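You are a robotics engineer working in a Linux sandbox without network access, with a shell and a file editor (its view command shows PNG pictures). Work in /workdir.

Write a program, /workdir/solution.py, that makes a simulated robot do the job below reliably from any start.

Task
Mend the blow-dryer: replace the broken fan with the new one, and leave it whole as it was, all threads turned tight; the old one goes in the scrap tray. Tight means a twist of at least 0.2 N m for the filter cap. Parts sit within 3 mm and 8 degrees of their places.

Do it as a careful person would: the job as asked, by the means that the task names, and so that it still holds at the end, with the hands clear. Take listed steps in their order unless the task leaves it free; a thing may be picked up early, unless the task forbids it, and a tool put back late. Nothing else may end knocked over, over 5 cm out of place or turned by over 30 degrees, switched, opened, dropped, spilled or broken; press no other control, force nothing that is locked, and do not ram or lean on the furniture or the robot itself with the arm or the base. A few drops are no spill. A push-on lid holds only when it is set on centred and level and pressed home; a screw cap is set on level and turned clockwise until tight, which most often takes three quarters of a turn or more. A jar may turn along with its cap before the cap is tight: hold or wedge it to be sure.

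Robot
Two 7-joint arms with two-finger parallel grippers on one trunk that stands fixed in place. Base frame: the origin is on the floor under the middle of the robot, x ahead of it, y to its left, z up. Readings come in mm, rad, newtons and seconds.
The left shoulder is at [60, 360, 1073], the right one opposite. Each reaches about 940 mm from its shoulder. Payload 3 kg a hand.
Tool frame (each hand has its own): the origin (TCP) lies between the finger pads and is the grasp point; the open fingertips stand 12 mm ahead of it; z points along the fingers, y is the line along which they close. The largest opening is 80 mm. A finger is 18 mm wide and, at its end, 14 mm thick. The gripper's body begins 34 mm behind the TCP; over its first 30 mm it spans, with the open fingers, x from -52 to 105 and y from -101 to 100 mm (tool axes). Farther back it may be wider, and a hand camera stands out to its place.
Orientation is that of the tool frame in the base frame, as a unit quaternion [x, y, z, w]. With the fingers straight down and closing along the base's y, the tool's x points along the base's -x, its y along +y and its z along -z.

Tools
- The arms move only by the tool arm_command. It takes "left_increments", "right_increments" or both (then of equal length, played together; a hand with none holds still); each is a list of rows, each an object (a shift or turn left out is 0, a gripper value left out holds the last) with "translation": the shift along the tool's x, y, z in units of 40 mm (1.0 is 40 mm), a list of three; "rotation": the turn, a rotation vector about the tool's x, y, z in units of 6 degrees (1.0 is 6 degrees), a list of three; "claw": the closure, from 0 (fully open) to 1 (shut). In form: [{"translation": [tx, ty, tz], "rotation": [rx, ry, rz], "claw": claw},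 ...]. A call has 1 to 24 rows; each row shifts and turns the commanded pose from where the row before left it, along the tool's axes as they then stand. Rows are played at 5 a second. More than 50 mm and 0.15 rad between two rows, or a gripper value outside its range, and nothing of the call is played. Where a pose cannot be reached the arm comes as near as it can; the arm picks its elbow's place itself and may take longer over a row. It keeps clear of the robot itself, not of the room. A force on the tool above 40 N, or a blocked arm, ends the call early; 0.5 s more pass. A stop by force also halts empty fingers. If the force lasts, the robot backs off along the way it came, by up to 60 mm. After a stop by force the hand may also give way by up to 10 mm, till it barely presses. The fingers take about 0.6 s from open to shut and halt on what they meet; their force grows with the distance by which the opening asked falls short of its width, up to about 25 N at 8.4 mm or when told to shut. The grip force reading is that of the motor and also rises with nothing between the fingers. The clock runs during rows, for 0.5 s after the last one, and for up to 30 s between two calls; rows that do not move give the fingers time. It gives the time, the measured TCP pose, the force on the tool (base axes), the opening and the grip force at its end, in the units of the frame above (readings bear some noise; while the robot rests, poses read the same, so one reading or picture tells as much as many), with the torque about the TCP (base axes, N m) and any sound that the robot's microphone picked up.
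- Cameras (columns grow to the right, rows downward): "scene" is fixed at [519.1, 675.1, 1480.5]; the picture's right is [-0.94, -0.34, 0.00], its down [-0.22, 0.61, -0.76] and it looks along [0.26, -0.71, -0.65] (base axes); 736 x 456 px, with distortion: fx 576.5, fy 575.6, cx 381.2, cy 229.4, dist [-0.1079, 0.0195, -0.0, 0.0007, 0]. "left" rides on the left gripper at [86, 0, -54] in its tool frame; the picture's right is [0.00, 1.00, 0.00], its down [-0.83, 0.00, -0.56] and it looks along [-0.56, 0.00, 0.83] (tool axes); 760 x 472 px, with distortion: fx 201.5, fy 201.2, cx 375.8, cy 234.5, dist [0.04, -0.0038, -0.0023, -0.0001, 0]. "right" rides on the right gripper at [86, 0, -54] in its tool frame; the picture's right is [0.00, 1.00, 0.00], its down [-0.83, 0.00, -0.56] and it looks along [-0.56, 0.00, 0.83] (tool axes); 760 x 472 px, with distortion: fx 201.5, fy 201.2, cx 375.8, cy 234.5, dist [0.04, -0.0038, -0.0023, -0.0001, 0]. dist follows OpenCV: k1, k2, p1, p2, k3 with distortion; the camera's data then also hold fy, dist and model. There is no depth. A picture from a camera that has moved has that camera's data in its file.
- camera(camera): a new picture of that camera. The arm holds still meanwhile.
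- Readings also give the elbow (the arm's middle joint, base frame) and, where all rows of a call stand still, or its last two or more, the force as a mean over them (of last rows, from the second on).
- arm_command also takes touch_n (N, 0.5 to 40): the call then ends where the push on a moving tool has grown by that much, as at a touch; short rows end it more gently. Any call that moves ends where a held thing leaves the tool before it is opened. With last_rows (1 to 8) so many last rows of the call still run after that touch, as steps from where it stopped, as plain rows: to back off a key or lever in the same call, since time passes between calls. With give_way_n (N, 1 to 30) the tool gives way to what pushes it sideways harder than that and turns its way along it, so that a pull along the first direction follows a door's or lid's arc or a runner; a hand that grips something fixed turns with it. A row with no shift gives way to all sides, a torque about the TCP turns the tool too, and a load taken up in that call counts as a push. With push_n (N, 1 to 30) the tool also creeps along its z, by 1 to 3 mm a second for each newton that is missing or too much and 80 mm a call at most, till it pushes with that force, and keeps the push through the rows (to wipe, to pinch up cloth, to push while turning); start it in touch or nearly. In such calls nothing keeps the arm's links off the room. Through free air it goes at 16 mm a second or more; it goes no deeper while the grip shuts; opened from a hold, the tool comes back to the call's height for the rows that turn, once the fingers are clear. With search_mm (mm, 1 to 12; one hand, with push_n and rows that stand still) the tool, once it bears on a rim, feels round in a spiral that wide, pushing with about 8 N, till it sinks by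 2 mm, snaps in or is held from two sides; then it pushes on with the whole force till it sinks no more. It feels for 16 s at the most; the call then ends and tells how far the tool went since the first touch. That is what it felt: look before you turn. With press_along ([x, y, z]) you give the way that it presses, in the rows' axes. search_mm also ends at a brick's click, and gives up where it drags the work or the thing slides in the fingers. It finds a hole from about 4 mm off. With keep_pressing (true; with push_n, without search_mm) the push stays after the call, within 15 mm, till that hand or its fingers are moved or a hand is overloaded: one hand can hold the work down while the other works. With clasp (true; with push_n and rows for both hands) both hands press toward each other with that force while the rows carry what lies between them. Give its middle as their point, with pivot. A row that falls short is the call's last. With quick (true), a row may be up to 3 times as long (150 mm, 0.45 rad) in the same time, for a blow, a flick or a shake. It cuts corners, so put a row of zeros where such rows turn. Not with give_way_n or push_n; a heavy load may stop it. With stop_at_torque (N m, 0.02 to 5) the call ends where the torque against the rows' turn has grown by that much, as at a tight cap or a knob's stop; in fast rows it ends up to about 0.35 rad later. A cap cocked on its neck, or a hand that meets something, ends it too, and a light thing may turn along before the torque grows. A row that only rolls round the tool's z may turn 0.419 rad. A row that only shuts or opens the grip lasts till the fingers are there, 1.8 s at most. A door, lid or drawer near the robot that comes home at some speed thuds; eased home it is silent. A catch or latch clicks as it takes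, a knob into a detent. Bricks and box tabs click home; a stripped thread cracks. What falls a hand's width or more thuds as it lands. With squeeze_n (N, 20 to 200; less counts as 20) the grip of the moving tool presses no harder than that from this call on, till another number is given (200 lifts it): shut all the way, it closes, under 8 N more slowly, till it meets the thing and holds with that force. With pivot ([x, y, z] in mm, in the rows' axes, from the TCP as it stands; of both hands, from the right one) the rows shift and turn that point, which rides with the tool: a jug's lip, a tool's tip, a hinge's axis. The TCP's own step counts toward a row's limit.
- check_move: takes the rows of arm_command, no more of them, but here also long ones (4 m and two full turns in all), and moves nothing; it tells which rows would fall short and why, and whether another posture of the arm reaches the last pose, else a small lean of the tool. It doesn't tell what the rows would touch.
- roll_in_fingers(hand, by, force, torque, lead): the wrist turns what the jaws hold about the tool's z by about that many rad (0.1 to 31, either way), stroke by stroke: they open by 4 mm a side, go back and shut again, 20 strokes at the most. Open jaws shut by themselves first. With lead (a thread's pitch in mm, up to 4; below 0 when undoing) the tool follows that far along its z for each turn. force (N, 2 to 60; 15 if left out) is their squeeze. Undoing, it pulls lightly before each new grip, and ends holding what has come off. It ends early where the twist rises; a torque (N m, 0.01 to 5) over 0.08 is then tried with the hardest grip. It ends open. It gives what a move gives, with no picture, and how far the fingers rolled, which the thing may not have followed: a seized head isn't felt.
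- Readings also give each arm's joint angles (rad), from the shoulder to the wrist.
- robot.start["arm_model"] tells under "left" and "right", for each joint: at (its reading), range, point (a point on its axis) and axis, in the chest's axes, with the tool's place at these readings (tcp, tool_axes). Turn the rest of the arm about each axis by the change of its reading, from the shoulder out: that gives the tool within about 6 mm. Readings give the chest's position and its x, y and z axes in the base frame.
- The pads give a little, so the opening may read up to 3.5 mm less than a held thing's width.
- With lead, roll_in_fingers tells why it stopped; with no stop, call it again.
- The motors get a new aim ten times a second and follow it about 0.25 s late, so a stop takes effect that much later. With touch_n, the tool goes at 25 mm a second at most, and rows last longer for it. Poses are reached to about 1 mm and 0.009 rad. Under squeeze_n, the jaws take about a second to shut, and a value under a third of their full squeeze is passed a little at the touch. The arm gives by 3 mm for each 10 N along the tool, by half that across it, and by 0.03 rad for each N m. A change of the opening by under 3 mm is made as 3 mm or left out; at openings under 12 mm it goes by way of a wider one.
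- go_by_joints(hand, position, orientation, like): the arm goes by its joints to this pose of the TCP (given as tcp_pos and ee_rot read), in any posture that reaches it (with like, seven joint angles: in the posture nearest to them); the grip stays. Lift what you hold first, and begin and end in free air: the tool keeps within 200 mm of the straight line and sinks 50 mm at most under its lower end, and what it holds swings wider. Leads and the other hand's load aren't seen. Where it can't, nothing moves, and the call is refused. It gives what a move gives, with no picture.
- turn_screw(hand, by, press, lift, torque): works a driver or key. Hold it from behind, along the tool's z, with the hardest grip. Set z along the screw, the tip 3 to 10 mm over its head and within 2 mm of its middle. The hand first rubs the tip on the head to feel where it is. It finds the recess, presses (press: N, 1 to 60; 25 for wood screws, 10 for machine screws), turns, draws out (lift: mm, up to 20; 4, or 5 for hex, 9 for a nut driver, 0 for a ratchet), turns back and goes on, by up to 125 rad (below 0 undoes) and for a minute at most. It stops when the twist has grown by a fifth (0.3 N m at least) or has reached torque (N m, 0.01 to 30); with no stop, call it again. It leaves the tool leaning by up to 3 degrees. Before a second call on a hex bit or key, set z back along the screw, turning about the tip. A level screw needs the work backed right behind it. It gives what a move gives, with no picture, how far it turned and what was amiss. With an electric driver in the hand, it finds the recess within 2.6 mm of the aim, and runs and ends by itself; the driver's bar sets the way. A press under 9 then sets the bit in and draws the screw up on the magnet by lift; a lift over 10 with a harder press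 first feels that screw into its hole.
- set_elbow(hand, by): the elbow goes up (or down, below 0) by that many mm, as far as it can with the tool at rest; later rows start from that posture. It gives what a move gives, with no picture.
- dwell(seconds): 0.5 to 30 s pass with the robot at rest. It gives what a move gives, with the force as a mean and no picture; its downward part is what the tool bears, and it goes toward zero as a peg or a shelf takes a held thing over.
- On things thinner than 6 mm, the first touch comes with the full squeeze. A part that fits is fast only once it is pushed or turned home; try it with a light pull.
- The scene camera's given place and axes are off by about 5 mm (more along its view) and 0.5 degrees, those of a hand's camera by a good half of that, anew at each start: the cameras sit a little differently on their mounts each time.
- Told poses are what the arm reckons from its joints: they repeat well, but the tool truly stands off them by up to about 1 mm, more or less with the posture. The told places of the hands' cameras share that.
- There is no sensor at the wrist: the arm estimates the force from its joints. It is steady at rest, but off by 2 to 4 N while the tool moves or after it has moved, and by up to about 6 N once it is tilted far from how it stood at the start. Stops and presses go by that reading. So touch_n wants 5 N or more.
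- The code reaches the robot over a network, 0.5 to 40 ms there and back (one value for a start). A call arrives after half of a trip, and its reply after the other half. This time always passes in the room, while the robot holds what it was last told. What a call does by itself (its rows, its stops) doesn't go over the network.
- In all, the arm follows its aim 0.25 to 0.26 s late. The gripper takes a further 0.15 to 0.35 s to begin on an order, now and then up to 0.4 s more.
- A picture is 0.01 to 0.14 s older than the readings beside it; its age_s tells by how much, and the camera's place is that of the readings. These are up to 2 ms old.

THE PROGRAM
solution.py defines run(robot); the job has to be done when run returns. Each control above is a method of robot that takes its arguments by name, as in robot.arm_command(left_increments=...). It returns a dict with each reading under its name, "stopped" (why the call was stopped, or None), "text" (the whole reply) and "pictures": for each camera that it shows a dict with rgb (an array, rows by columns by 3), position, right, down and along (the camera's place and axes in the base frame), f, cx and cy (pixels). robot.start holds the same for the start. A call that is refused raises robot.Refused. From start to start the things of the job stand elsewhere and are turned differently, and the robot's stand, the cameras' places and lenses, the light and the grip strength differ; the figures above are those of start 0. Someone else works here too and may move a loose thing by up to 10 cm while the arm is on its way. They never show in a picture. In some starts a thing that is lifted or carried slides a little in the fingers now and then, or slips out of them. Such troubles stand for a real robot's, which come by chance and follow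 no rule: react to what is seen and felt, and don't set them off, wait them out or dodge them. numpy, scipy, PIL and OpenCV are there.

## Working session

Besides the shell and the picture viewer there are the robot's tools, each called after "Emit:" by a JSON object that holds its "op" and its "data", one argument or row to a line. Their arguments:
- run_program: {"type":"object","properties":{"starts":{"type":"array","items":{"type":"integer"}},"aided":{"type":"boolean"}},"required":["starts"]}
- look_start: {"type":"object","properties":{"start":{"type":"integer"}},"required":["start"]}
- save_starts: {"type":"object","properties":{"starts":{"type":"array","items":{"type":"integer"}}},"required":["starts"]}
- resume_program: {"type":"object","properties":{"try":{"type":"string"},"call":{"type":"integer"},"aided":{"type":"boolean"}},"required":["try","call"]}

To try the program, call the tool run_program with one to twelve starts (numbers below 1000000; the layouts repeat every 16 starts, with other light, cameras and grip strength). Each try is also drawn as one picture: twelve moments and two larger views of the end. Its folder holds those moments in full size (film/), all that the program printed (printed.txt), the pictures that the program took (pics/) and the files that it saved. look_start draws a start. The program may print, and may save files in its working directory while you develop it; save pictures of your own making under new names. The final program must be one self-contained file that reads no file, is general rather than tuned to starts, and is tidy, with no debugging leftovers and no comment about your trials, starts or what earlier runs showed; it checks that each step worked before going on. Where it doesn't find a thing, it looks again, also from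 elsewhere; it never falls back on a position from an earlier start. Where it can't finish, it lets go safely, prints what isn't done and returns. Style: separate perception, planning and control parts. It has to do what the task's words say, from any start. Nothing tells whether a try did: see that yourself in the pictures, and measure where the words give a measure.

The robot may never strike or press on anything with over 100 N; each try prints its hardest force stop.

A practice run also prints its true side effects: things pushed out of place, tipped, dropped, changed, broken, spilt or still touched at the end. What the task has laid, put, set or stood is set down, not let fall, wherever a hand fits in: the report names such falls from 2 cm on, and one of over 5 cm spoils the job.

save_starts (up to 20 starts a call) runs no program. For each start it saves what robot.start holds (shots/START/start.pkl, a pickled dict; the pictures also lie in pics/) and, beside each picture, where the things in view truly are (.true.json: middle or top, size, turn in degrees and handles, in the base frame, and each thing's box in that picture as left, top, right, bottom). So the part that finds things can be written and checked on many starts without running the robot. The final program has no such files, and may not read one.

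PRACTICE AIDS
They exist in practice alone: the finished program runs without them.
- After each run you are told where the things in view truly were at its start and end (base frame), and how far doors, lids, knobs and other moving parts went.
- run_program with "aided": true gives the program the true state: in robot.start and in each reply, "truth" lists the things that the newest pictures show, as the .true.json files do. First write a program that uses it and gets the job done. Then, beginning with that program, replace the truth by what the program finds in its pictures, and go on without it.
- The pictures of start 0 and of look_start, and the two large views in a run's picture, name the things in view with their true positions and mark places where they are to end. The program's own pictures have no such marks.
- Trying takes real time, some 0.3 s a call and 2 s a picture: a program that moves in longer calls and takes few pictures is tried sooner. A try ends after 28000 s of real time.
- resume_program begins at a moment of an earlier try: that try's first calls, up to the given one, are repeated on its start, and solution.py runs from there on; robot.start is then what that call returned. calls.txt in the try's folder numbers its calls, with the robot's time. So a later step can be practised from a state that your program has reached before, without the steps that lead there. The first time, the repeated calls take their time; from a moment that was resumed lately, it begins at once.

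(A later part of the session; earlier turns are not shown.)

View /workdir/dev/v.png

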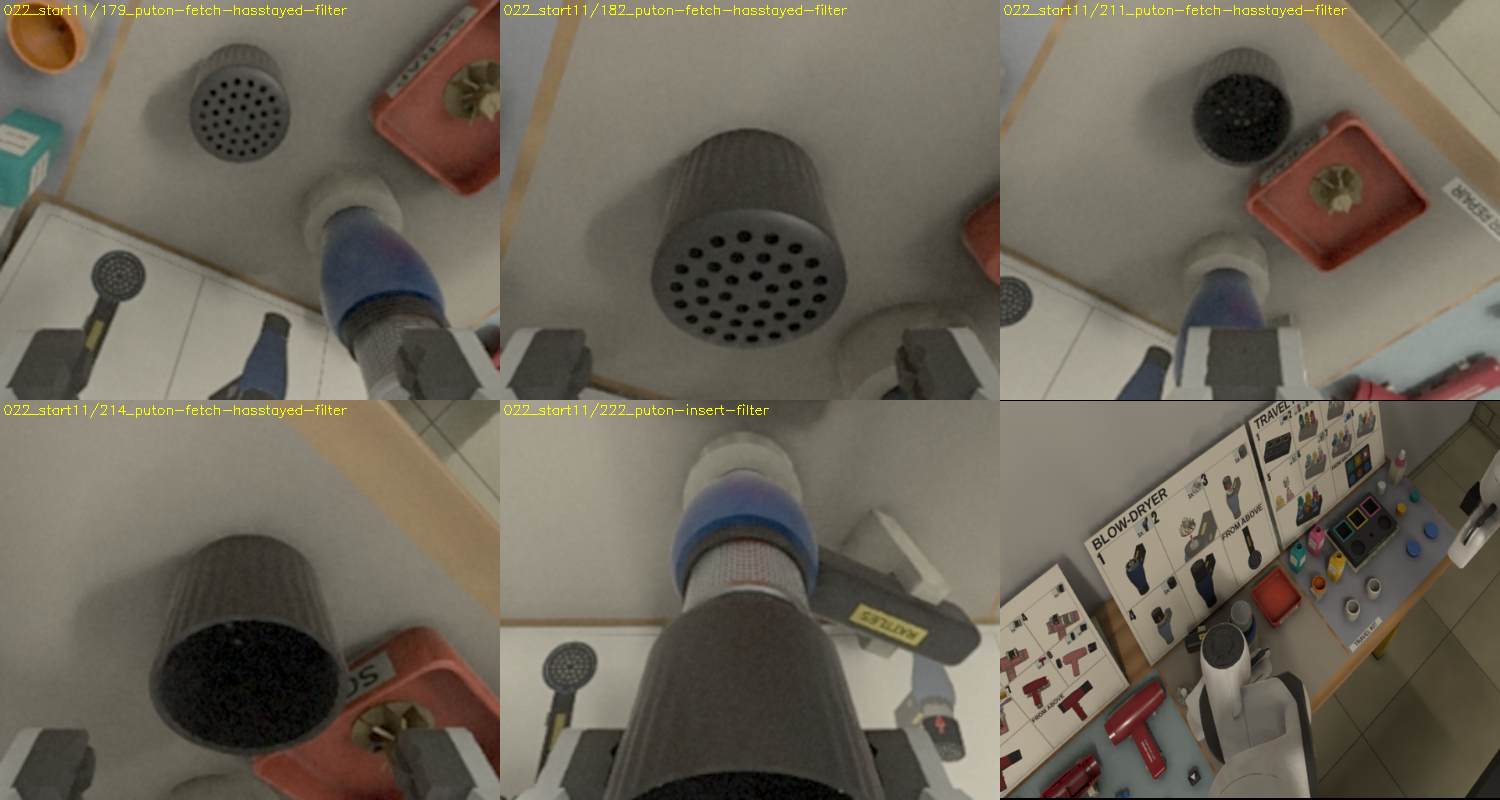

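```bash
cd /workdir; ls; wc -l src/*.py; cat src/a_head.py; cat src/b0_scene.py; cat dev/build.sh
```

```text
dev
pics
runs
shots
solution.py
src
src_ctx3
start0
   69 src/a_head.py
   51 src/b0_scene.py
  239 src/b1_view.py
  170 src/b2_survey.py
  103 src/b3_parts.py
  233 src/c_plan.py
  167 src/d_ctrl.py
  367 src/e_job.py
 1399 total
"""Replace the broken fan of a blow-dryer that stands nose-down in its stand.

Filter cap and lint basket come off and wait on the mat, the old fan goes in the scrap tray, the new
one is pressed on, and basket and cap go back. Lengths are in mm, in the base frame unless stated.
"""
import itertools
from dataclasses import dataclass, field
from functools import cached_property

import cv2
import numpy as np
from scipy import ndimage, optimize
from scipy.spatial.transform import Rotation

UP = np.array([0.0, 0.0, 1.0])


@dataclass(frozen=True)
class Part:
    """A round part. Heights count from its foot, the seat's from the bench."""
    name: str
    radius: float
    height: float
    seat: float
    grip_width: float
    tips_above_foot: float


CAP = Part("filter cap", 29.5, 52.0, 118.0, 58.5, 25.0)
BASKET = Part("lint basket", 23.0, 38.5, 124.0, 45.4, 16.5)
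OLD_FAN = Part("broken fan", 19.5, 24.0, 131.0, 13.0, 13.5)
NEW_FAN = Part("new fan", 19.5, 24.0, 131.0, 13.0, 13.5)

THREAD_PITCH = 3.0
HANDLE_TOP, MOTOR_TOP, SHAFT_TIP = 105.0, 130.0, 146.0
TRAY_HALF, TRAY_RIM, TRAY_FLOOR = 50.0, 26.0, 4.0
LOW_CLUTTER = 42.0
FULL_OPENING = 80.0


class Trouble(Exception):
    """A step could not be done."""


def unit(v):
    return v / np.linalg.norm(v, axis=-1, keepdims=True)


def turn(axis, degrees):
    return Rotation.from_euler(axis, degrees, degrees=True).as_matrix()


def heading(degrees):
    a = np.radians(degrees)
    return np.stack([np.cos(a), np.sin(a), np.zeros_like(a)], -1)


def attitude(yaw, lean=0.0, spin=0.0):
    """Fingers down with the camera behind them as seen along yaw; lean tips the fingers forward."""
    return turn("z", yaw) @ np.diag([-1.0, 1.0, -1.0]) @ turn("y", -lean) @ turn("z", spin)


def at_height(point, z):
    return np.array([point[0], point[1], z], float)


def lattice(*axes):
    return np.stack(np.meshgrid(*axes, indexing="ij"), -1).reshape(-1, len(axes))



@dataclass(frozen=True)
class Plane:
    point: np.ndarray
    normal: np.ndarray

    def distance(self, points):
        return (points - self.point) @ self.normal


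@dataclass
class Scene:
    """What is known of the bench. Places are those of a thing's foot."""
    axis: np.ndarray
    handle: float
    target: np.ndarray = None
    tray: np.ndarray = None
    tray_yaw: float = 0.0
    backdrop: Plane = None
    mat: np.ndarray = None
    bare_spots: np.ndarray = None
    clutter: np.ndarray = None
    low_clutter: np.ndarray = None
    lying: dict = field(default_factory=dict)
    fitted: list = field(default_factory=lambda: [OLD_FAN, BASKET, CAP])

    @property
    def bench(self):
        return self.axis[2]

    @property
    def dryer_height(self):
        return max([SHAFT_TIP] + [part.seat + part.height for part in self.fitted])

    def seat(self, part):
        return self.axis + part.seat * UP

    def inside_mat(self, points):
        """How far points lie inside the mat's border; below zero they are outside."""
        middles = (self.mat + np.roll(self.mat, 1, axis=0)) / 2
        inward = unit(self.mat.mean(0) - middles)
        return (points[..., :2] @ inward.T - (middles * inward).sum(1)).min(-1)

    def in_tray(self, foot):
        return np.abs((foot - self.tray) @ turn("z", self.tray_yaw))[:2].max() < TRAY_HALF - 10

    def has_room(self, feet, part):
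        """Where a part could stand: before the sheet and beside the dryer's stand."""
        return ((self.backdrop.distance(feet) > 0.7 * part.radius)
                & (np.linalg.norm((feet - self.axis)[..., :2], axis=-1) > 28 + part.radius))
#!/bin/sh
cd /workdir
if [ "$1" = spy ]; then cat src/*.py dev/spy.py $2 > solution.py; else cat src/*.py > solution.py; fi
python -m pyflakes solution.py 2>/dev/null | head; python -c "import ast;ast.parse(open('/workdir/solution.py').read())"
```

```bash
cd /workdir; cat src/e_job.py
```

```text
ATTEMPTS = 6
LOOK_ROUNDS = 3
TIGHT_TORQUE = 0.5
# How far above its seat a part is still clear of the dryer, and below what height it counts as gone in.
ENTRY = {NEW_FAN: (18.0, 8.0), BASKET: (34.0, 4.5), CAP: (48.0, 9.0)}


class Job:
    """The steps of the repair. Each checks its own result and is tried again after a trouble."""

    def __init__(self, robot):
        self.link = Link(robot)
        self.hands = {side: Hand(self.link, side) for side in SHOULDER}
        self.scene = None
        self.worker = None

    def run(self):
        steps = [("find the dryer, the tray and the new fan", self.survey, None),
                 ("take off the filter cap", self.set_aside, CAP),
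                 ("take out the lint basket", self.set_aside, BASKET),
                 ("put the broken fan in the scrap tray", self.scrap, OLD_FAN),
                 ("press the new fan on", self.put_on, NEW_FAN),
                 ("put the lint basket back", self.put_on, BASKET),
                 ("screw the filter cap tight", self.put_on, CAP)]
        try:
            while steps:
                self.persist(*steps[0][1:])
                steps.pop(0)
            print("The blow-dryer is mended.")
        except Trouble as trouble:
            print(f"Stopped because {trouble}. Not done: {'; '.join(words for words, *_ in steps)}.")
        self.withdraw()

    def persist(self, step, part):
        if part is None:
            return step()
        for attempt in range(1, ATTEMPTS + 1):
            try:
                return step(part)
            except Trouble as trouble:
                if attempt == ATTEMPTS:
                    raise
                print(f"Trying again because {trouble}.")
                self.recover(part, trouble)

    def recover(self, part, trouble):
        """Get back to empty hands, knowing where the part is."""
        try:
            for hand in self.hands.values():
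                if hand.holding:
                    self.park(hand)
        except Lost as slip:
            trouble = slip
        for hand in self.hands.values():
            hand.move(*hand.path_over(hand.pose, self.height))
        if isinstance(trouble, Lost):
            self.track_down(part, trouble.point)

    def withdraw(self):
        for hand in self.hands.values():
            try:
                if hand.holding:
                    self.park(hand)
                self.rest(hand)
            except Trouble as trouble:
                print(f"The {hand.side} hand could not be cleared because {trouble}.")

    # Moving about

    @property
    def height(self):
        """The height at which a hand passes over everything."""
        return self.scene.bench + 215 if self.scene else 1050.0

    def rest(self, hand):
        home = Pose(np.array([480.0, 380.0 * OUTWARD[hand.side], 1050.0]))
        if np.linalg.norm(hand.point - home.point) > 20:
            hand.move(*hand.path_over(home, self.height))

    def use(self, side):
        """One hand, with the other out of its way."""
        for hand in self.hands.values():
            if hand.side != side:
                self.rest(hand)
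        return self.hands[side]

    def travel(self, hand, pose):
        hand.move(*hand.path_over(pose, self.height), pose)

    def first_reachable(self, hand, poses, purpose):
        for pose in poses[:15]:
            if hand.can_follow(*hand.path_over(pose, self.height), pose):
                return pose
        raise Trouble(f"the {hand.side} hand has no clear way to {purpose}")

    # Looking

    def survey(self):
        views, axis = [], None
        for x, y in ((600, 200), (560, 130), (620, 330)):
            for hand in self.hands.values():
                hand.move(Pose(np.array([x, y * OUTWARD[hand.side], 1070.0])))
            views += [hand.look() for hand in self.hands.values()]
            axis = find_dryer(views)
            if axis is not None:
                break
        else:
            raise Trouble("the dryer was not found")
        scene = self.scene = Scene(axis, 0.0)
        self.worker = self.hands[sides_by_reach(scene.seat(CAP) + 60 * UP)[0]]
        for round_number in range(LOOK_ROUNDS):
            views += self.tour(round_number)
            scene.axis = fit_shape(views, CAP_EDGES, scene.seat(CAP), (5, 5, 5))[0] - CAP.seat * UP
            scene.axis = self.inspect(CAP) - CAP.seat * UP
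            missing = describe_bench(views, scene)
            if not missing:
                return
        raise Trouble(f"{missing} was not found")

    def tour(self, round_number):
        """Pictures of the whole bench from above; the working hand takes the last of them."""
        views = []
        for hand in sorted(self.hands.values(), key=lambda hand: hand is self.worker):
            self.use(hand.side)
            for pose in tour_poses(self.scene, hand.side, round_number):
                self.travel(hand, pose)
                views.append(hand.look())
        return views

    def look_at_dryer(self, part):
        """The foot of a part on the dryer, or with no part the motor's top; None if it is not seen there."""
        hand, scene = self.use(self.worker.side), self.scene
        top = scene.axis + (part.seat + part.height if part else SHAFT_TIP - 10) * UP
        for round_number in range(LOOK_ROUNDS):
            views = []
            for pose in inspection_poses(hand.side, top, round_number):
                if np.linalg.norm((hand.point - pose.point)[:2]) < 40:
                    hand.move(pose)
                else:
                    self.travel(hand, pose)
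                hand.open()
                views.append(hand.look())
            found = find_seated(views, scene, part) if part else find_motor(views, scene)
            if found is not None:
                return found
        return None

    def inspect(self, part):
        found = self.look_at_dryer(part)
        if found is None:
            raise Trouble(f"the {part.name if part else 'bare motor'} was not seen on the dryer")
        return found

    def search(self, part):
        """Look over the whole bench for a part that is not where it was."""
        for round_number in range(LOOK_ROUNDS):
            foot = find_standing(self.tour(round_number), self.scene, part, self.scene.axis, 330)
            if foot is not None:
                self.scene.lying[part] = foot
                return
        raise Trouble(f"the {part.name} was not found standing on the bench")

    def track_down(self, part, lost_at):
        """Find a part that slipped, on the dryer or on the bench."""
        scene = self.scene
        scene.lying.pop(part, None)
        if part in scene.fitted:
            scene.fitted.remove(part)
        if np.linalg.norm((lost_at - scene.axis)[:2]) < 45 and self.look_at_dryer(part) is not None:
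            scene.fitted.append(part)
        else:
            self.search(part)

    def has_stayed(self, hand, part, within):
        """Look for a part on the bench, note where it is, and tell whether that is where it was."""
        before = self.scene.lying[part]
        foot = find_standing([hand.look()], self.scene, part, before, 130)
        if foot is None:
            raise Lost(f"the {part.name} is not where it was", before)
        self.scene.lying[part] = foot
        return np.linalg.norm(foot - before) < within

    def tray_has_stayed(self, views):
        """Note where the tray is if the views show it, and tell whether that is where it was."""
        before, found = self.scene.tray, find_tray(views, self.scene)
        if found:
            self.scene.tray, self.scene.tray_yaw = found
        return bool(found) and np.linalg.norm(self.scene.tray - before) < 8

    # Taking and setting down

    def take_off(self, part):
        """Lift a part off the dryer. Returns the hand that holds it."""
        foot = self.inspect(part)
        hand = self.pull_off(part, foot) if part in (OLD_FAN, NEW_FAN) else self.lift_off(part, foot)
        self.scene.fitted.remove(part)
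        return hand

    def lift_off(self, part, foot):
        hand = self.worker
        hand.take(part, Pose(foot + grip_height(part) * UP))
        if part == CAP:
            if not hand.screw(-1, 0.8, "come off"):
                hand.open()
                raise Trouble("the filter cap did not come off its thread")
            hand.holding = part
        hand.move(within_reach(hand.side, hand.pose.lifted_to(self.height - 5), -3.0), step=10.0)
        return hand

    def pull_off(self, part, foot):
        """One hand holds the dryer down by its handle while the other pulls the fan off its shaft."""
        sides = sorted(SHOULDER, key=lambda side: -OUTWARD[side] * heading(self.scene.handle)[1])
        holder, puller = self.use(sides[0]), self.hands[sides[1]]
        hold = self.first_reachable(holder, holds_on_handle(self.scene, holder.side), "the handle")
        holder.move(*holder.path_over(hold, self.height))
        holder.open(0.0)
        holder.move(hold.shifted(15 * UP))
        try:
            if not holder.lower(hold.shifted(-10 * UP), step=3.0) or holder.point[2] > hold.point[2] + 6:
                raise Trouble("the handle was not felt in its place")
            holder.shift(-5 * UP, step=2.0)
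            pull = self.first_reachable(puller, pulls(self.scene, puller.side, foot, hold), f"the {part.name}")
            puller.open(approach_opening(part))
            self.travel(puller, pull.shifted(28 * UP))
            puller.take(part, pull)
            puller.shift(32 * UP, step=3.0)
            if not self.link.heard("pop") and puller.lift_force < -7:
                puller.lower(pull, force=8.0)
                puller.open(approach_opening(part))
                raise Trouble(f"the {part.name} did not come off its shaft")
            puller.move(within_reach(puller.side, puller.pose.shifted(15 * UP), 2.0))
        finally:
            holder.move(hold.shifted(30 * UP - 20 * hold.axes[:, 2]))
            self.rest(holder)
        return puller

    def fetch(self, part, sides):
        """Take a part off the bench, following it if it has been moved. Returns the hand, still at the bench."""
        scene = self.scene
        for _ in range(ATTEMPTS):
            hand, pose = self.plan_grasp(part, sides)
            planned_at = scene.lying[part]
            hand.move(*hand.path_over(pose, self.height))
            if not self.has_stayed(hand, part, 8):
                continue
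            hand.open(approach_opening(part))
            hand.move(pose.shifted(45 * UP))
            if self.has_stayed(hand, part, 4):
                hand.take(part, pose.shifted(scene.lying[part] - planned_at))
                return hand
        raise Trouble(f"the {part.name} did not stay in one place")

    def plan_grasp(self, part, sides):
        for side, poses in grasps(self.scene, sides, part):
            for pose in poses[:8]:
                hand = self.use(side)
                if hand.can_follow(*hand.path_over(pose, self.height), pose):
                    return hand, pose
        raise Trouble(f"there is no room to take the {part.name}")

    def set_down(self, hand, pose, opening):
        """Lower the held part until it stands, and let go of it."""
        part = hand.holding
        hand.move(pose.shifted(25 * UP))
        for _ in range(3):
            touched = hand.lower(pose.shifted(-10 * UP), step=4.0)
            if touched and hand.point[2] < pose.point[2] + 15:
                self.scene.lying[part] = at_height(pose.point, self.scene.bench)
                return hand.let_go(opening, 60)
        raise Trouble(f"the {part.name} was not felt to stand")

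    def park(self, hand):
        part = hand.holding
        places = parking_places(self.scene, hand.side, part, hand.held_lean)
        pose = self.first_reachable(hand, places, "a bare spot on the mat")
        hand.move(*hand.path_over(pose, self.height))
        self.set_down(hand, pose, approach_opening(part))

    # The steps

    def set_aside(self, part):
        if part in self.scene.fitted:
            hand = self.take_off(part)
            self.park(hand)
            self.has_stayed(hand, part, 8)

    def scrap(self, part):
        scene = self.scene
        if part in scene.lying:
            self.tray_has_stayed(self.tour(0))
            if scene.in_tray(scene.lying[part]):
                return
        hand = self.take_off(part) if part in scene.fitted else self.fetch(part, sides_by_reach(scene.tray + 200 * UP))
        scene.lying.pop(part, None)
        for _ in range(3):
            pose = self.first_reachable(self.use(hand.side), tray_places(scene, hand.side, hand.held_lean), "the tray")
            hand.move(*hand.path_over(pose, self.height - 15))
            if self.tray_has_stayed([hand.look()]):
                hand.move(pose.shifted(85 * UP))
                if self.tray_has_stayed([hand.look()]):
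                    break
        else:
            raise Trouble("the scrap tray did not stay in one place")
        self.set_down(hand, pose, part.grip_width + 10)
        hand.move(pose.shifted(90 * UP))
        self.tray_has_stayed([hand.look()])
        self.has_stayed(hand, part, 8)
        if not scene.in_tray(scene.lying[part]):
            raise Trouble(f"the {part.name} is beside the tray")

    def put_on(self, part):
        scene = self.scene
        self.set_aside(part)
        if scene.target is None:
            scene.target = self.inspect(scene.fitted[-1] if scene.fitted else None)
        hand = self.fetch(part, sorted(SHOULDER, key=lambda side: side != self.worker.side))
        gripped = (scene.lying.pop(part) - hand.point) @ hand.axes * (1, 0, 1)
        hand.move(hand.pose.shifted(40 * UP), step=15.0)
        poses = fittings(scene, hand.side, part, hand.held_lean) if hand is self.worker else []
        if not poses:
            raise Trouble(f"the {part.name} has to be gripped anew")
        self.insert(part, poses[0], gripped)
        scene.fitted.append(part)
        scene.target = None
        fast = self.press_home() if part == NEW_FAN else part == BASKET or hand.screw(1, TIGHT_TORQUE, "torque asked")
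        hand.let_go(approach_opening(part), part.height + 10)
        if not fast:
            raise Trouble(f"the {part.name} did not get fast")
        foot = self.inspect(part)
        if np.linalg.norm(foot - scene.seat(part)) > 3.5:
            raise Trouble(f"the {part.name} does not sit in its place")
        scene.target = foot

    def insert(self, part, pose, gripped):
        """Lower the held part into its seat, trying round about if it comes to rest on a rim."""
        hand, (clear, gone_in) = self.worker, ENTRY[part]
        hand.move(*hand.path_over(pose, pose.point[2] + clear + 12))
        carried = find_held(hand.look(), part, gripped)
        if carried is None or np.linalg.norm(carried - gripped) > 3.0:
            raise Trouble(f"the {part.name} has slid in the fingers")
        foot = at_height(self.scene.target, self.scene.seat(part)[2])
        pose = Pose(foot - pose.axes @ (carried + gripped) / 2, pose.yaw, pose.lean)
        for offset in peck_offsets():
            hand.settle(pose.shifted(offset + clear * UP))
            hand.lower(pose.shifted(offset - 8 * UP), step=3.0, force=5.0)
            if hand.point[2] < pose.point[2] + gone_in:
                return
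            hand.move(hand.pose.lifted_to(pose.point[2] + clear), step=6.0)
        self.scene.target = None
        raise Trouble(f"the {part.name} did not go in")

    def press_home(self):
        """Push the held fan down its shaft. Returns whether it snapped on."""
        hand, snapped = self.worker, self.link.heard("snap")
        for _ in range(16):
            if snapped or hand.lift_force > 32:
                break
            hand.shift(-2 * UP)
            snapped = self.link.heard("snap")
        hand.shift(max(hand.lift_force, 0.0) / 2.2 * UP)
        return snapped


def run(robot):
    Job(robot).run()
```

```bash
cd /workdir; cat src/d_ctrl.py
```

```text
# ---------------------------------------------------------------------------------------------
# Control
# ---------------------------------------------------------------------------------------------

class Lost(Trouble):
    """A part is not where it was thought to be, in the fingers or near a point."""

    def __init__(self, message, point):
        super().__init__(message)
        self.point = point


class Link:
    """The robot and its newest readings."""

    def __init__(self, robot):
        self.robot = robot
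        self.reading = robot.start

    def call(self, control, **arguments):
        try:
            self.reading = getattr(self.robot, control)(**arguments)
        except self.robot.Refused as refusal:
            raise Trouble(f"{control} was refused: {refusal}") from None
        return self.reading

    def heard(self, sound):
        return any(line.startswith("heard") and sound in line for line in self.reading["text"].splitlines())


class Hand:
    """One arm with its gripper and camera."""

    def __init__(self, link, side):
        self.link, self.side = link, side
        self.mount = None
        self.holding = None
        self.held_lean = 0.0

    def read(self, name):
        return np.array(self.link.reading[f"{self.side}_{name}"], float)

    @property
    def point(self):
        return self.read("tcp_pos")

    @property
    def axes(self):
        return Rotation.from_quat(self.read("ee_rot")).as_matrix()

    @property
    def gap(self):
        return float(self.read("finger_gap"))

    @property
    def lift_force(self):
        return self.read("wrist_force")[2]

    @property
    def pose(self):
        axes = self.axes
        yaw = np.degrees(np.arctan2(-axes[0, 1], axes[1, 1]))
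        wrist = np.degrees(self.read("joint angles")[6] - 0.45) * (1 if self.side == "left" else -1)
        yaw += 360 * round((wrist - yaw) / 360)
        return Pose(self.point, yaw, np.degrees(np.arctan2(axes[:, 2] @ heading(yaw), -axes[2, 2])))

    def rows_along(self, path, step=40.0, turn_step=7.5):
        rows, last = [], self.pose
        point, axes = self.point, self.axes
        for goal in path:
            swing = np.hypot(goal.yaw - last.yaw, goal.lean - last.lean)
            count = max(1, int(np.ceil(max(np.linalg.norm(goal.point - last.point) / step, swing / turn_step))))
            for share in np.arange(1, count + 1) / count:
                next_point = last.point + share * (goal.point - last.point)
                next_axes = attitude(last.yaw + share * (goal.yaw - last.yaw),
                                     last.lean + share * (goal.lean - last.lean))
                rotation = Rotation.from_matrix(axes.T @ next_axes).as_rotvec(degrees=True)
                rows.append({"translation": (axes.T @ (next_point - point) / 40).tolist(),
                             "rotation": (rotation / 6).tolist()})
                point, axes = next_point, next_axes
            last = goal
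        return rows

    def command(self, rows, **options):
        """Play rows. Returns why they were cut short, or None."""
        for first in range(0, len(rows), 24):
            reply = self.link.call("arm_command", **{f"{self.side}_increments": rows[first:first + 24]}, **options)
            self.check_hold()
            if reply["stopped"]:
                return reply["stopped"]
        return None

    def check_hold(self):
        part = self.holding
        if part and (self.gap < part.grip_width - 5 or "left the tool" in (self.link.reading["stopped"] or "")):
            self.holding = None
            raise Lost(f"the {part.name} slipped out of the fingers", self.point)

    def can_follow(self, *path):
        rows = self.rows_along(path, step=120.0, turn_step=40.0)
        reply = self.link.robot.check_move(**{f"{self.side}_increments": rows})
        return "every row is in reach" in reply["text"]

    def move(self, *path, step=40.0):
        stopped = self.command(self.rows_along(path, step))
        if stopped and np.linalg.norm(self.point - path[-1].point) > 6:
            raise Trouble(f"the {self.side} arm did not get through: {stopped}")

    def settle(self, pose, within=0.35):
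        """Move to a pose, and correct until the readings agree with it sideways."""
        self.move(pose, step=20.0)
        for _ in range(4):
            if np.linalg.norm((self.point - pose.point)[:2]) <= within:
                break
            self.move(pose)

    def path_over(self, pose, height):
        """Up to a safe height, across, and no farther down than that."""
        now = self.pose
        rise = [within_reach(self.side, now.lifted_to(height), 0.0)] if now.point[2] < height - 3 else []
        return rise + [within_reach(self.side, pose.lifted_to(max(height, pose.point[2])), 0.0)]

    def lower(self, pose, step=5.0, force=6.0):
        """Go gently toward a pose. Returns whether something was touched on the way."""
        return bool(self.command(self.rows_along([pose], step), touch_n=force))

    def shift(self, by, step=20.0, **options):
        """Shift the commanded pose, which keeps whatever push the hand already has."""
        count = max(1, int(np.ceil(np.linalg.norm(by) / step)))
        return self.command([{"translation": (self.axes.T @ by / count / 40).tolist()}] * count, **options)

    def open(self, opening=FULL_OPENING):
        self.holding = None
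        self.command([{"claw": 1 - opening / FULL_OPENING}])

    def take(self, part, pose):
        """Come down round a part and shut the fingers on it."""
        self.open(approach_opening(part))
        self.settle(pose.shifted((part.height - part.tips_above_foot + 10) * UP))
        if self.lower(pose, force=8.0) and self.point[2] > pose.point[2] + 1.5:
            raise Trouble(f"the fingers met something on the way to the {part.name}")
        self.command([{"claw": 1.0}])
        if abs(self.gap - part.grip_width) > 2.5:
            self.open(approach_opening(part))
            raise Lost(f"the fingers did not get hold of the {part.name}", self.point)
        self.holding, self.held_lean = part, pose.lean

    def let_go(self, opening, rise):
        self.open(opening)
        self.move(within_reach(self.side, self.pose.shifted(rise * UP), -3.0), step=15.0)

    def screw(self, way, torque, goal):
        """Turn what the fingers hold along its thread. Returns whether that ended with the goal's words."""
        self.holding = None
        for _ in range(3):
            stopped = self.link.call("roll_in_fingers", hand=self.side, by=16 * way, force=25, torque=torque,
                                     lead=THREAD_PITCH * way)["stopped"]
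            if stopped:
                return goal in stopped
        return False

    def look(self):
        picture = self.link.robot.camera(camera=self.side)["pictures"][self.side]
        if self.mount is None and self.gap > FULL_OPENING - 5:
            self.mount = calibrated_mount(View(picture, self.point, self.axes, self.gap))
        return View(picture, self.point, self.axes, self.gap, self.mount)
```

```bash
cd /workdir; cat src/c_plan.py
```

```text
# ---------------------------------------------------------------------------------------------
# Planning
# ---------------------------------------------------------------------------------------------

SHOULDER = {"left": np.array([60.0, 360.0, 1073.0]), "right": np.array([60.0, -360.0, 1073.0])}
OUTWARD = {"left": 1, "right": -1}
YAW_RANGE = {"left": (-200, 70), "right": (-70, 200)}
AMPLE_ROOM = 16.0
BODY_ROUNDING = 10.0
BODY_BOXES = [
    [(-18, -101, -112), (18, 101, -34)],
    [(-28, -65, -112), (28, 65, -38)],
    [(-52, -16, -84), (-22, 16, -40)],
    [(70, -16, -82), (106, 16, -42)],
    [(22, -8, -100), (72, 8, -58)],
    [(-48, -48, -260), (48, 48, -102)],
]


@dataclass(frozen=True)
class Pose:
    point: np.ndarray
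    yaw: float = 0.0
    lean: float = 0.0

    @property
    def axes(self):
        return attitude(self.yaw, self.lean)

    def shifted(self, by):
        return Pose(self.point + by, self.yaw, self.lean)

    def lifted_to(self, z):
        return Pose(at_height(self.point, z), self.yaw, self.lean)


def spare_reach(side, pose):
    """How much farther the arm could stretch at this pose."""
    fingers = pose.axes[:, 2]
    to_wrist = pose.point - 207 * fingers - SHOULDER[side]
    along = to_wrist @ fingers
    return 719 - np.hypot(np.linalg.norm(to_wrist - along * fingers) - 88, along)


def within_reach(side, pose, spare=12.0):
    """The pose, drawn back toward the shoulder as far as the arm needs."""
    back = unit(at_height(SHOULDER[side] - pose.point, 0))
    while spare_reach(side, pose) < spare:
        pose = pose.shifted(4 * back)
    return pose


def hand_boxes(opening):
    h = opening / 2
    fingers = [[(-9, h, -8), (9, h + 14, 12)], [(-9, -h - 14, -8), (9, -h, 12)],
               [(-11, h, -34), (11, h + 27, -8)], [(-11, -h - 27, -34), (11, -h, -8)]]
    return np.array(BODY_BOXES + fingers, np.float32)


def box_points(low, high, spacing=6.0):
    grid = lattice(*[np.linspace(a, b, int((b - a) / spacing) + 2) for a, b in zip(low, high)])
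    return grid[((grid == low) | (grid == high)).any(1)]


def post_points(foot, radius, height):
    ring = radius * heading(np.arange(0, 360, 340 / radius))
    side = [ring + z * UP for z in np.linspace(0, height, int(height / 6) + 2)]
    return foot + np.vstack(side + [ring / 2 + height * UP, [height * UP]])


def hand_points(pose, opening):
    return pose.point + np.vstack([box_points(*box, 12.0) for box in hand_boxes(opening)]) @ pose.axes.T


class Obstacles:
    """Points on everything that a hand has to keep off, above a level bench."""

    def __init__(self, bench, clouds):
        self.bench = bench
        self.points = np.vstack(clouds).astype(np.float32)

    def near(self, places):
        middle = np.mean(places, axis=0)
        radius = 260 + np.linalg.norm(places - middle, axis=1).max()
        return Obstacles(self.bench, [self.points[np.linalg.norm(self.points - middle, axis=1) < radius]])

    def room(self, pose, opening):
        boxes, axes = hand_boxes(opening), pose.axes
        middle, half = boxes.mean(1), (boxes[:, 1] - boxes[:, 0]) / 2
        lowest = (middle @ axes[2] - half @ np.abs(axes[2]))[:len(BODY_BOXES)].min()
        local = ((self.points - pose.point) @ axes).astype(np.float32)
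        local = local[(local[:, 2] < 12 + AMPLE_ROOM) & (np.abs(local[:, 0] - 27) < 79 + AMPLE_ROOM)]
        rounding = BODY_ROUNDING * (np.arange(len(boxes), dtype=np.float32) < 2)
        outside = np.maximum(np.abs(local[:, None] - middle) - half + rounding[:, None], 0)
        nearest = (np.sqrt((outside ** 2).sum(-1)) - rounding).min(initial=AMPLE_ROOM)
        return min(nearest, pose.point[2] + lowest - self.bench)


def obstacles(scene, ignoring=None, extra=(), trim=0.0):
    """All that stands on the bench. The clutter's columns are an outer bound, which trim lowers."""
    along_handle = turn("z", scene.handle).T
    sheet = scene.axis + lattice([0.0], np.arange(-400, 401, 6.0), np.arange(0, 261, 6.0))
    sheet[:, 0] -= scene.backdrop.distance(sheet) / scene.backdrop.normal[0]
    clouds = [post_points(scene.axis, 36, CAP.seat), post_points(scene.axis, 28, scene.dryer_height),
              scene.axis + box_points((25, -14, 0), (136, 14, HANDLE_TOP)) @ along_handle,
              scene.axis + box_points((85, -27, 0), (97, 27, 96)) @ along_handle,
              sheet, scene.clutter - trim * UP, *extra]
    foot = scene.lying.get(ignoring, scene.axis)
    clouds.append(scene.low_clutter[np.linalg.norm((scene.low_clutter - foot)[:, :2], axis=1) > 55])
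    walls = box_points((-TRAY_HALF, -TRAY_HALF, 0), (TRAY_HALF, TRAY_HALF, TRAY_RIM))
    clouds.append(scene.tray + walls[np.abs(walls[:, :2]).max(1) == TRAY_HALF] @ turn("z", scene.tray_yaw).T)
    clouds += [post_points(foot, part.radius, part.height) for part, foot in scene.lying.items() if part != ignoring]
    return Obstacles(scene.bench, clouds)


def grip_height(part, lean=0.0):
    """Height of the TCP over the foot of a gripped part."""
    a = np.radians(abs(lean))
    return part.tips_above_foot + 12 * np.cos(a) + 9 * np.sin(a)


def approach_opening(part):
    return min(FULL_OPENING, part.grip_width + 20)


def yaws(side, step=10):
    return range(YAW_RANGE[side][0], YAW_RANGE[side][1] + 1, step)


def ranked(side, options, around, opening, least_room=2.0):
    """Of (pose, cost) options, the poses that are clear and in reach, best first."""
    if not options:
        return []
    around, scored = around.near([pose.point for pose, _ in options]), []
    for pose, cost in options:
        reach = min(spare_reach(side, pose), spare_reach(side, pose.shifted(50 * UP)))
        room = around.room(pose, opening) if reach > 0 else -np.inf
        if room >= least_room:
            scored.append((cost - room - 0.2 * min(reach, 15), len(scored), pose))
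    return [pose for *_, pose in sorted(scored)]


def sides_by_reach(point):
    """The arms, first the one that best reaches straight down on a point."""
    return sorted(SHOULDER, key=lambda side: -spare_reach(side, Pose(point)))


def grasps(scene, sides, part):
    """Lists of ways for an arm to take an upright part off the bench, from the roomiest to the tightest."""
    foot, leaning = scene.lying[part], sorted(range(-25, 41, 5), key=abs)
    for leans, trim, least_room in (((0,), 0, 6), (leaning, 0, 2), (leaning, 15, 2), (leaning, 30, 2), (leaning, 30, -2)):
        for side in sides:
            options = [(Pose(foot + grip_height(part, lean) * UP, yaw, lean), 0.2 * abs(lean) + 0.01 * abs(yaw))
                       for lean in leans for yaw in yaws(side, 5)]
            yield side, ranked(side, options, obstacles(scene, part, trim=trim), approach_opening(part), least_room)


def fittings(scene, side, part, lean):
    """Poses that hold a part, gripped at a lean, upright on its seat. The cap must be held along its axis."""
    if part == CAP and lean:
        return []
    poses = [Pose(scene.seat(part) + grip_height(part, lean) * UP, yaw, lean) for yaw in sorted(yaws(side), key=abs)]
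    return [pose for pose in poses if spare_reach(side, pose.shifted(30 * UP)) > -2]


def parking_places(scene, side, part, lean):
    """Poses that stand a held part on a bare spot of the mat, well off everything else."""
    around = obstacles(scene, ignoring=part)
    things = around.points[::3, :2]
    options = []
    for spot in scene.bare_spots:
        gap = np.linalg.norm(things - spot[:2], axis=1).min() - part.radius
        if gap > 20:
            cost = 0.02 * np.linalg.norm(spot - scene.axis) - 0.3 * min(gap, 65)
            options += [(Pose(spot + grip_height(part, lean) * UP, yaw, lean), cost + 0.02 * abs(yaw))
                        for yaw in (0, 40, -40)]
    options = sorted(options, key=lambda option: option[1])[:240]
    return ranked(side, options, around, approach_opening(part), least_room=6.0)


def holds_on_handle(scene, side):
    """Poses that rest shut fingertips on the handle, leaning away to leave room over the fan."""
    spot = scene.axis + 55 * heading(scene.handle) + HANDLE_TOP * UP
    options = []
    for yaw, lean in itertools.product(yaws(side), (45, 52)):
        aside = abs((yaw - scene.handle) % 360 - 180)
        if aside <= 70:
            axes = attitude(yaw, lean)
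            options.append((Pose(spot - axes @ (9, 0, 12), yaw, lean), 0.1 * aside + 0.1 * lean))
    around = obstacles(scene)
    around.points = around.points[np.linalg.norm(around.points - spot, axis=1) > 45]
    return ranked(side, options, around, 0.0)


def pulls(scene, side, foot, other_hand):
    """Ways to take a seated fan by its hub beside the hand that holds the dryer down."""
    around = obstacles(scene, extra=[hand_points(other_hand, 0.0), hand_points(other_hand.shifted(-30 * UP), 0.0)])
    around.points = around.points[np.linalg.norm(around.points[:, :2] - foot[:2], axis=1) > 30]
    options = [(Pose(foot + grip_height(OLD_FAN, lean) * UP, yaw, lean), 0.1 * lean + 0.01 * abs(yaw))
               for lean in (0, 8, 15, 22, 28) for yaw in yaws(side)]
    return ranked(side, options, around, approach_opening(OLD_FAN), least_room=5.0)


def tray_places(scene, side, held_lean):
    """Poses that set the old fan on the tray's floor, at most a little tilted."""
    options = []
    for offset in lattice((-15, 0, 15), (-15, 0, 15), (0,)):
        foot = scene.tray + turn("z", scene.tray_yaw) @ offset + TRAY_FLOOR * UP
        for tilt, yaw in itertools.product((0, 7, 14), yaws(side)):
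            lean = held_lean - tilt
            point = foot + (grip_height(OLD_FAN, held_lean) + OLD_FAN.radius * np.sin(np.radians(tilt))) * UP
            options.append((Pose(point, yaw, lean), 0.2 * tilt + 0.08 * np.linalg.norm(offset) + 0.03 * abs(yaw)))
    return ranked(side, options, obstacles(scene), OLD_FAN.grip_width + 10)



def tour_poses(scene, side, round_number):
    """Where an arm looks down on the bench from; later rounds look from other places."""
    outward, away = OUTWARD[side], 30 * round_number
    spots = [(-110 - away, 60 - away), (-110 + away, 190), (-15 - away, 185)]
    return [within_reach(side, Pose(scene.axis + (x, outward * y, 250))) for x, y in spots]


def inspection_poses(side, top, round_number):
    """Two poses from which the hand's camera sees the top of the dryer from different sides."""
    pair = ((-70, 0), (-105, -30), (30, -45))[round_number]
    return [within_reach(side, Pose(top + (32 + 6 * round_number) * UP, OUTWARD[side] * yaw), 2) for yaw in pair]


def peck_offsets():
    """Where to try a part that does not go in at once: on the spot, then on two rings round it."""
    return np.vstack([np.zeros(3), 1.5 * heading(np.arange(0, 360, 60)), 3.0 * heading(np.arange(0, 360, 36))])
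```

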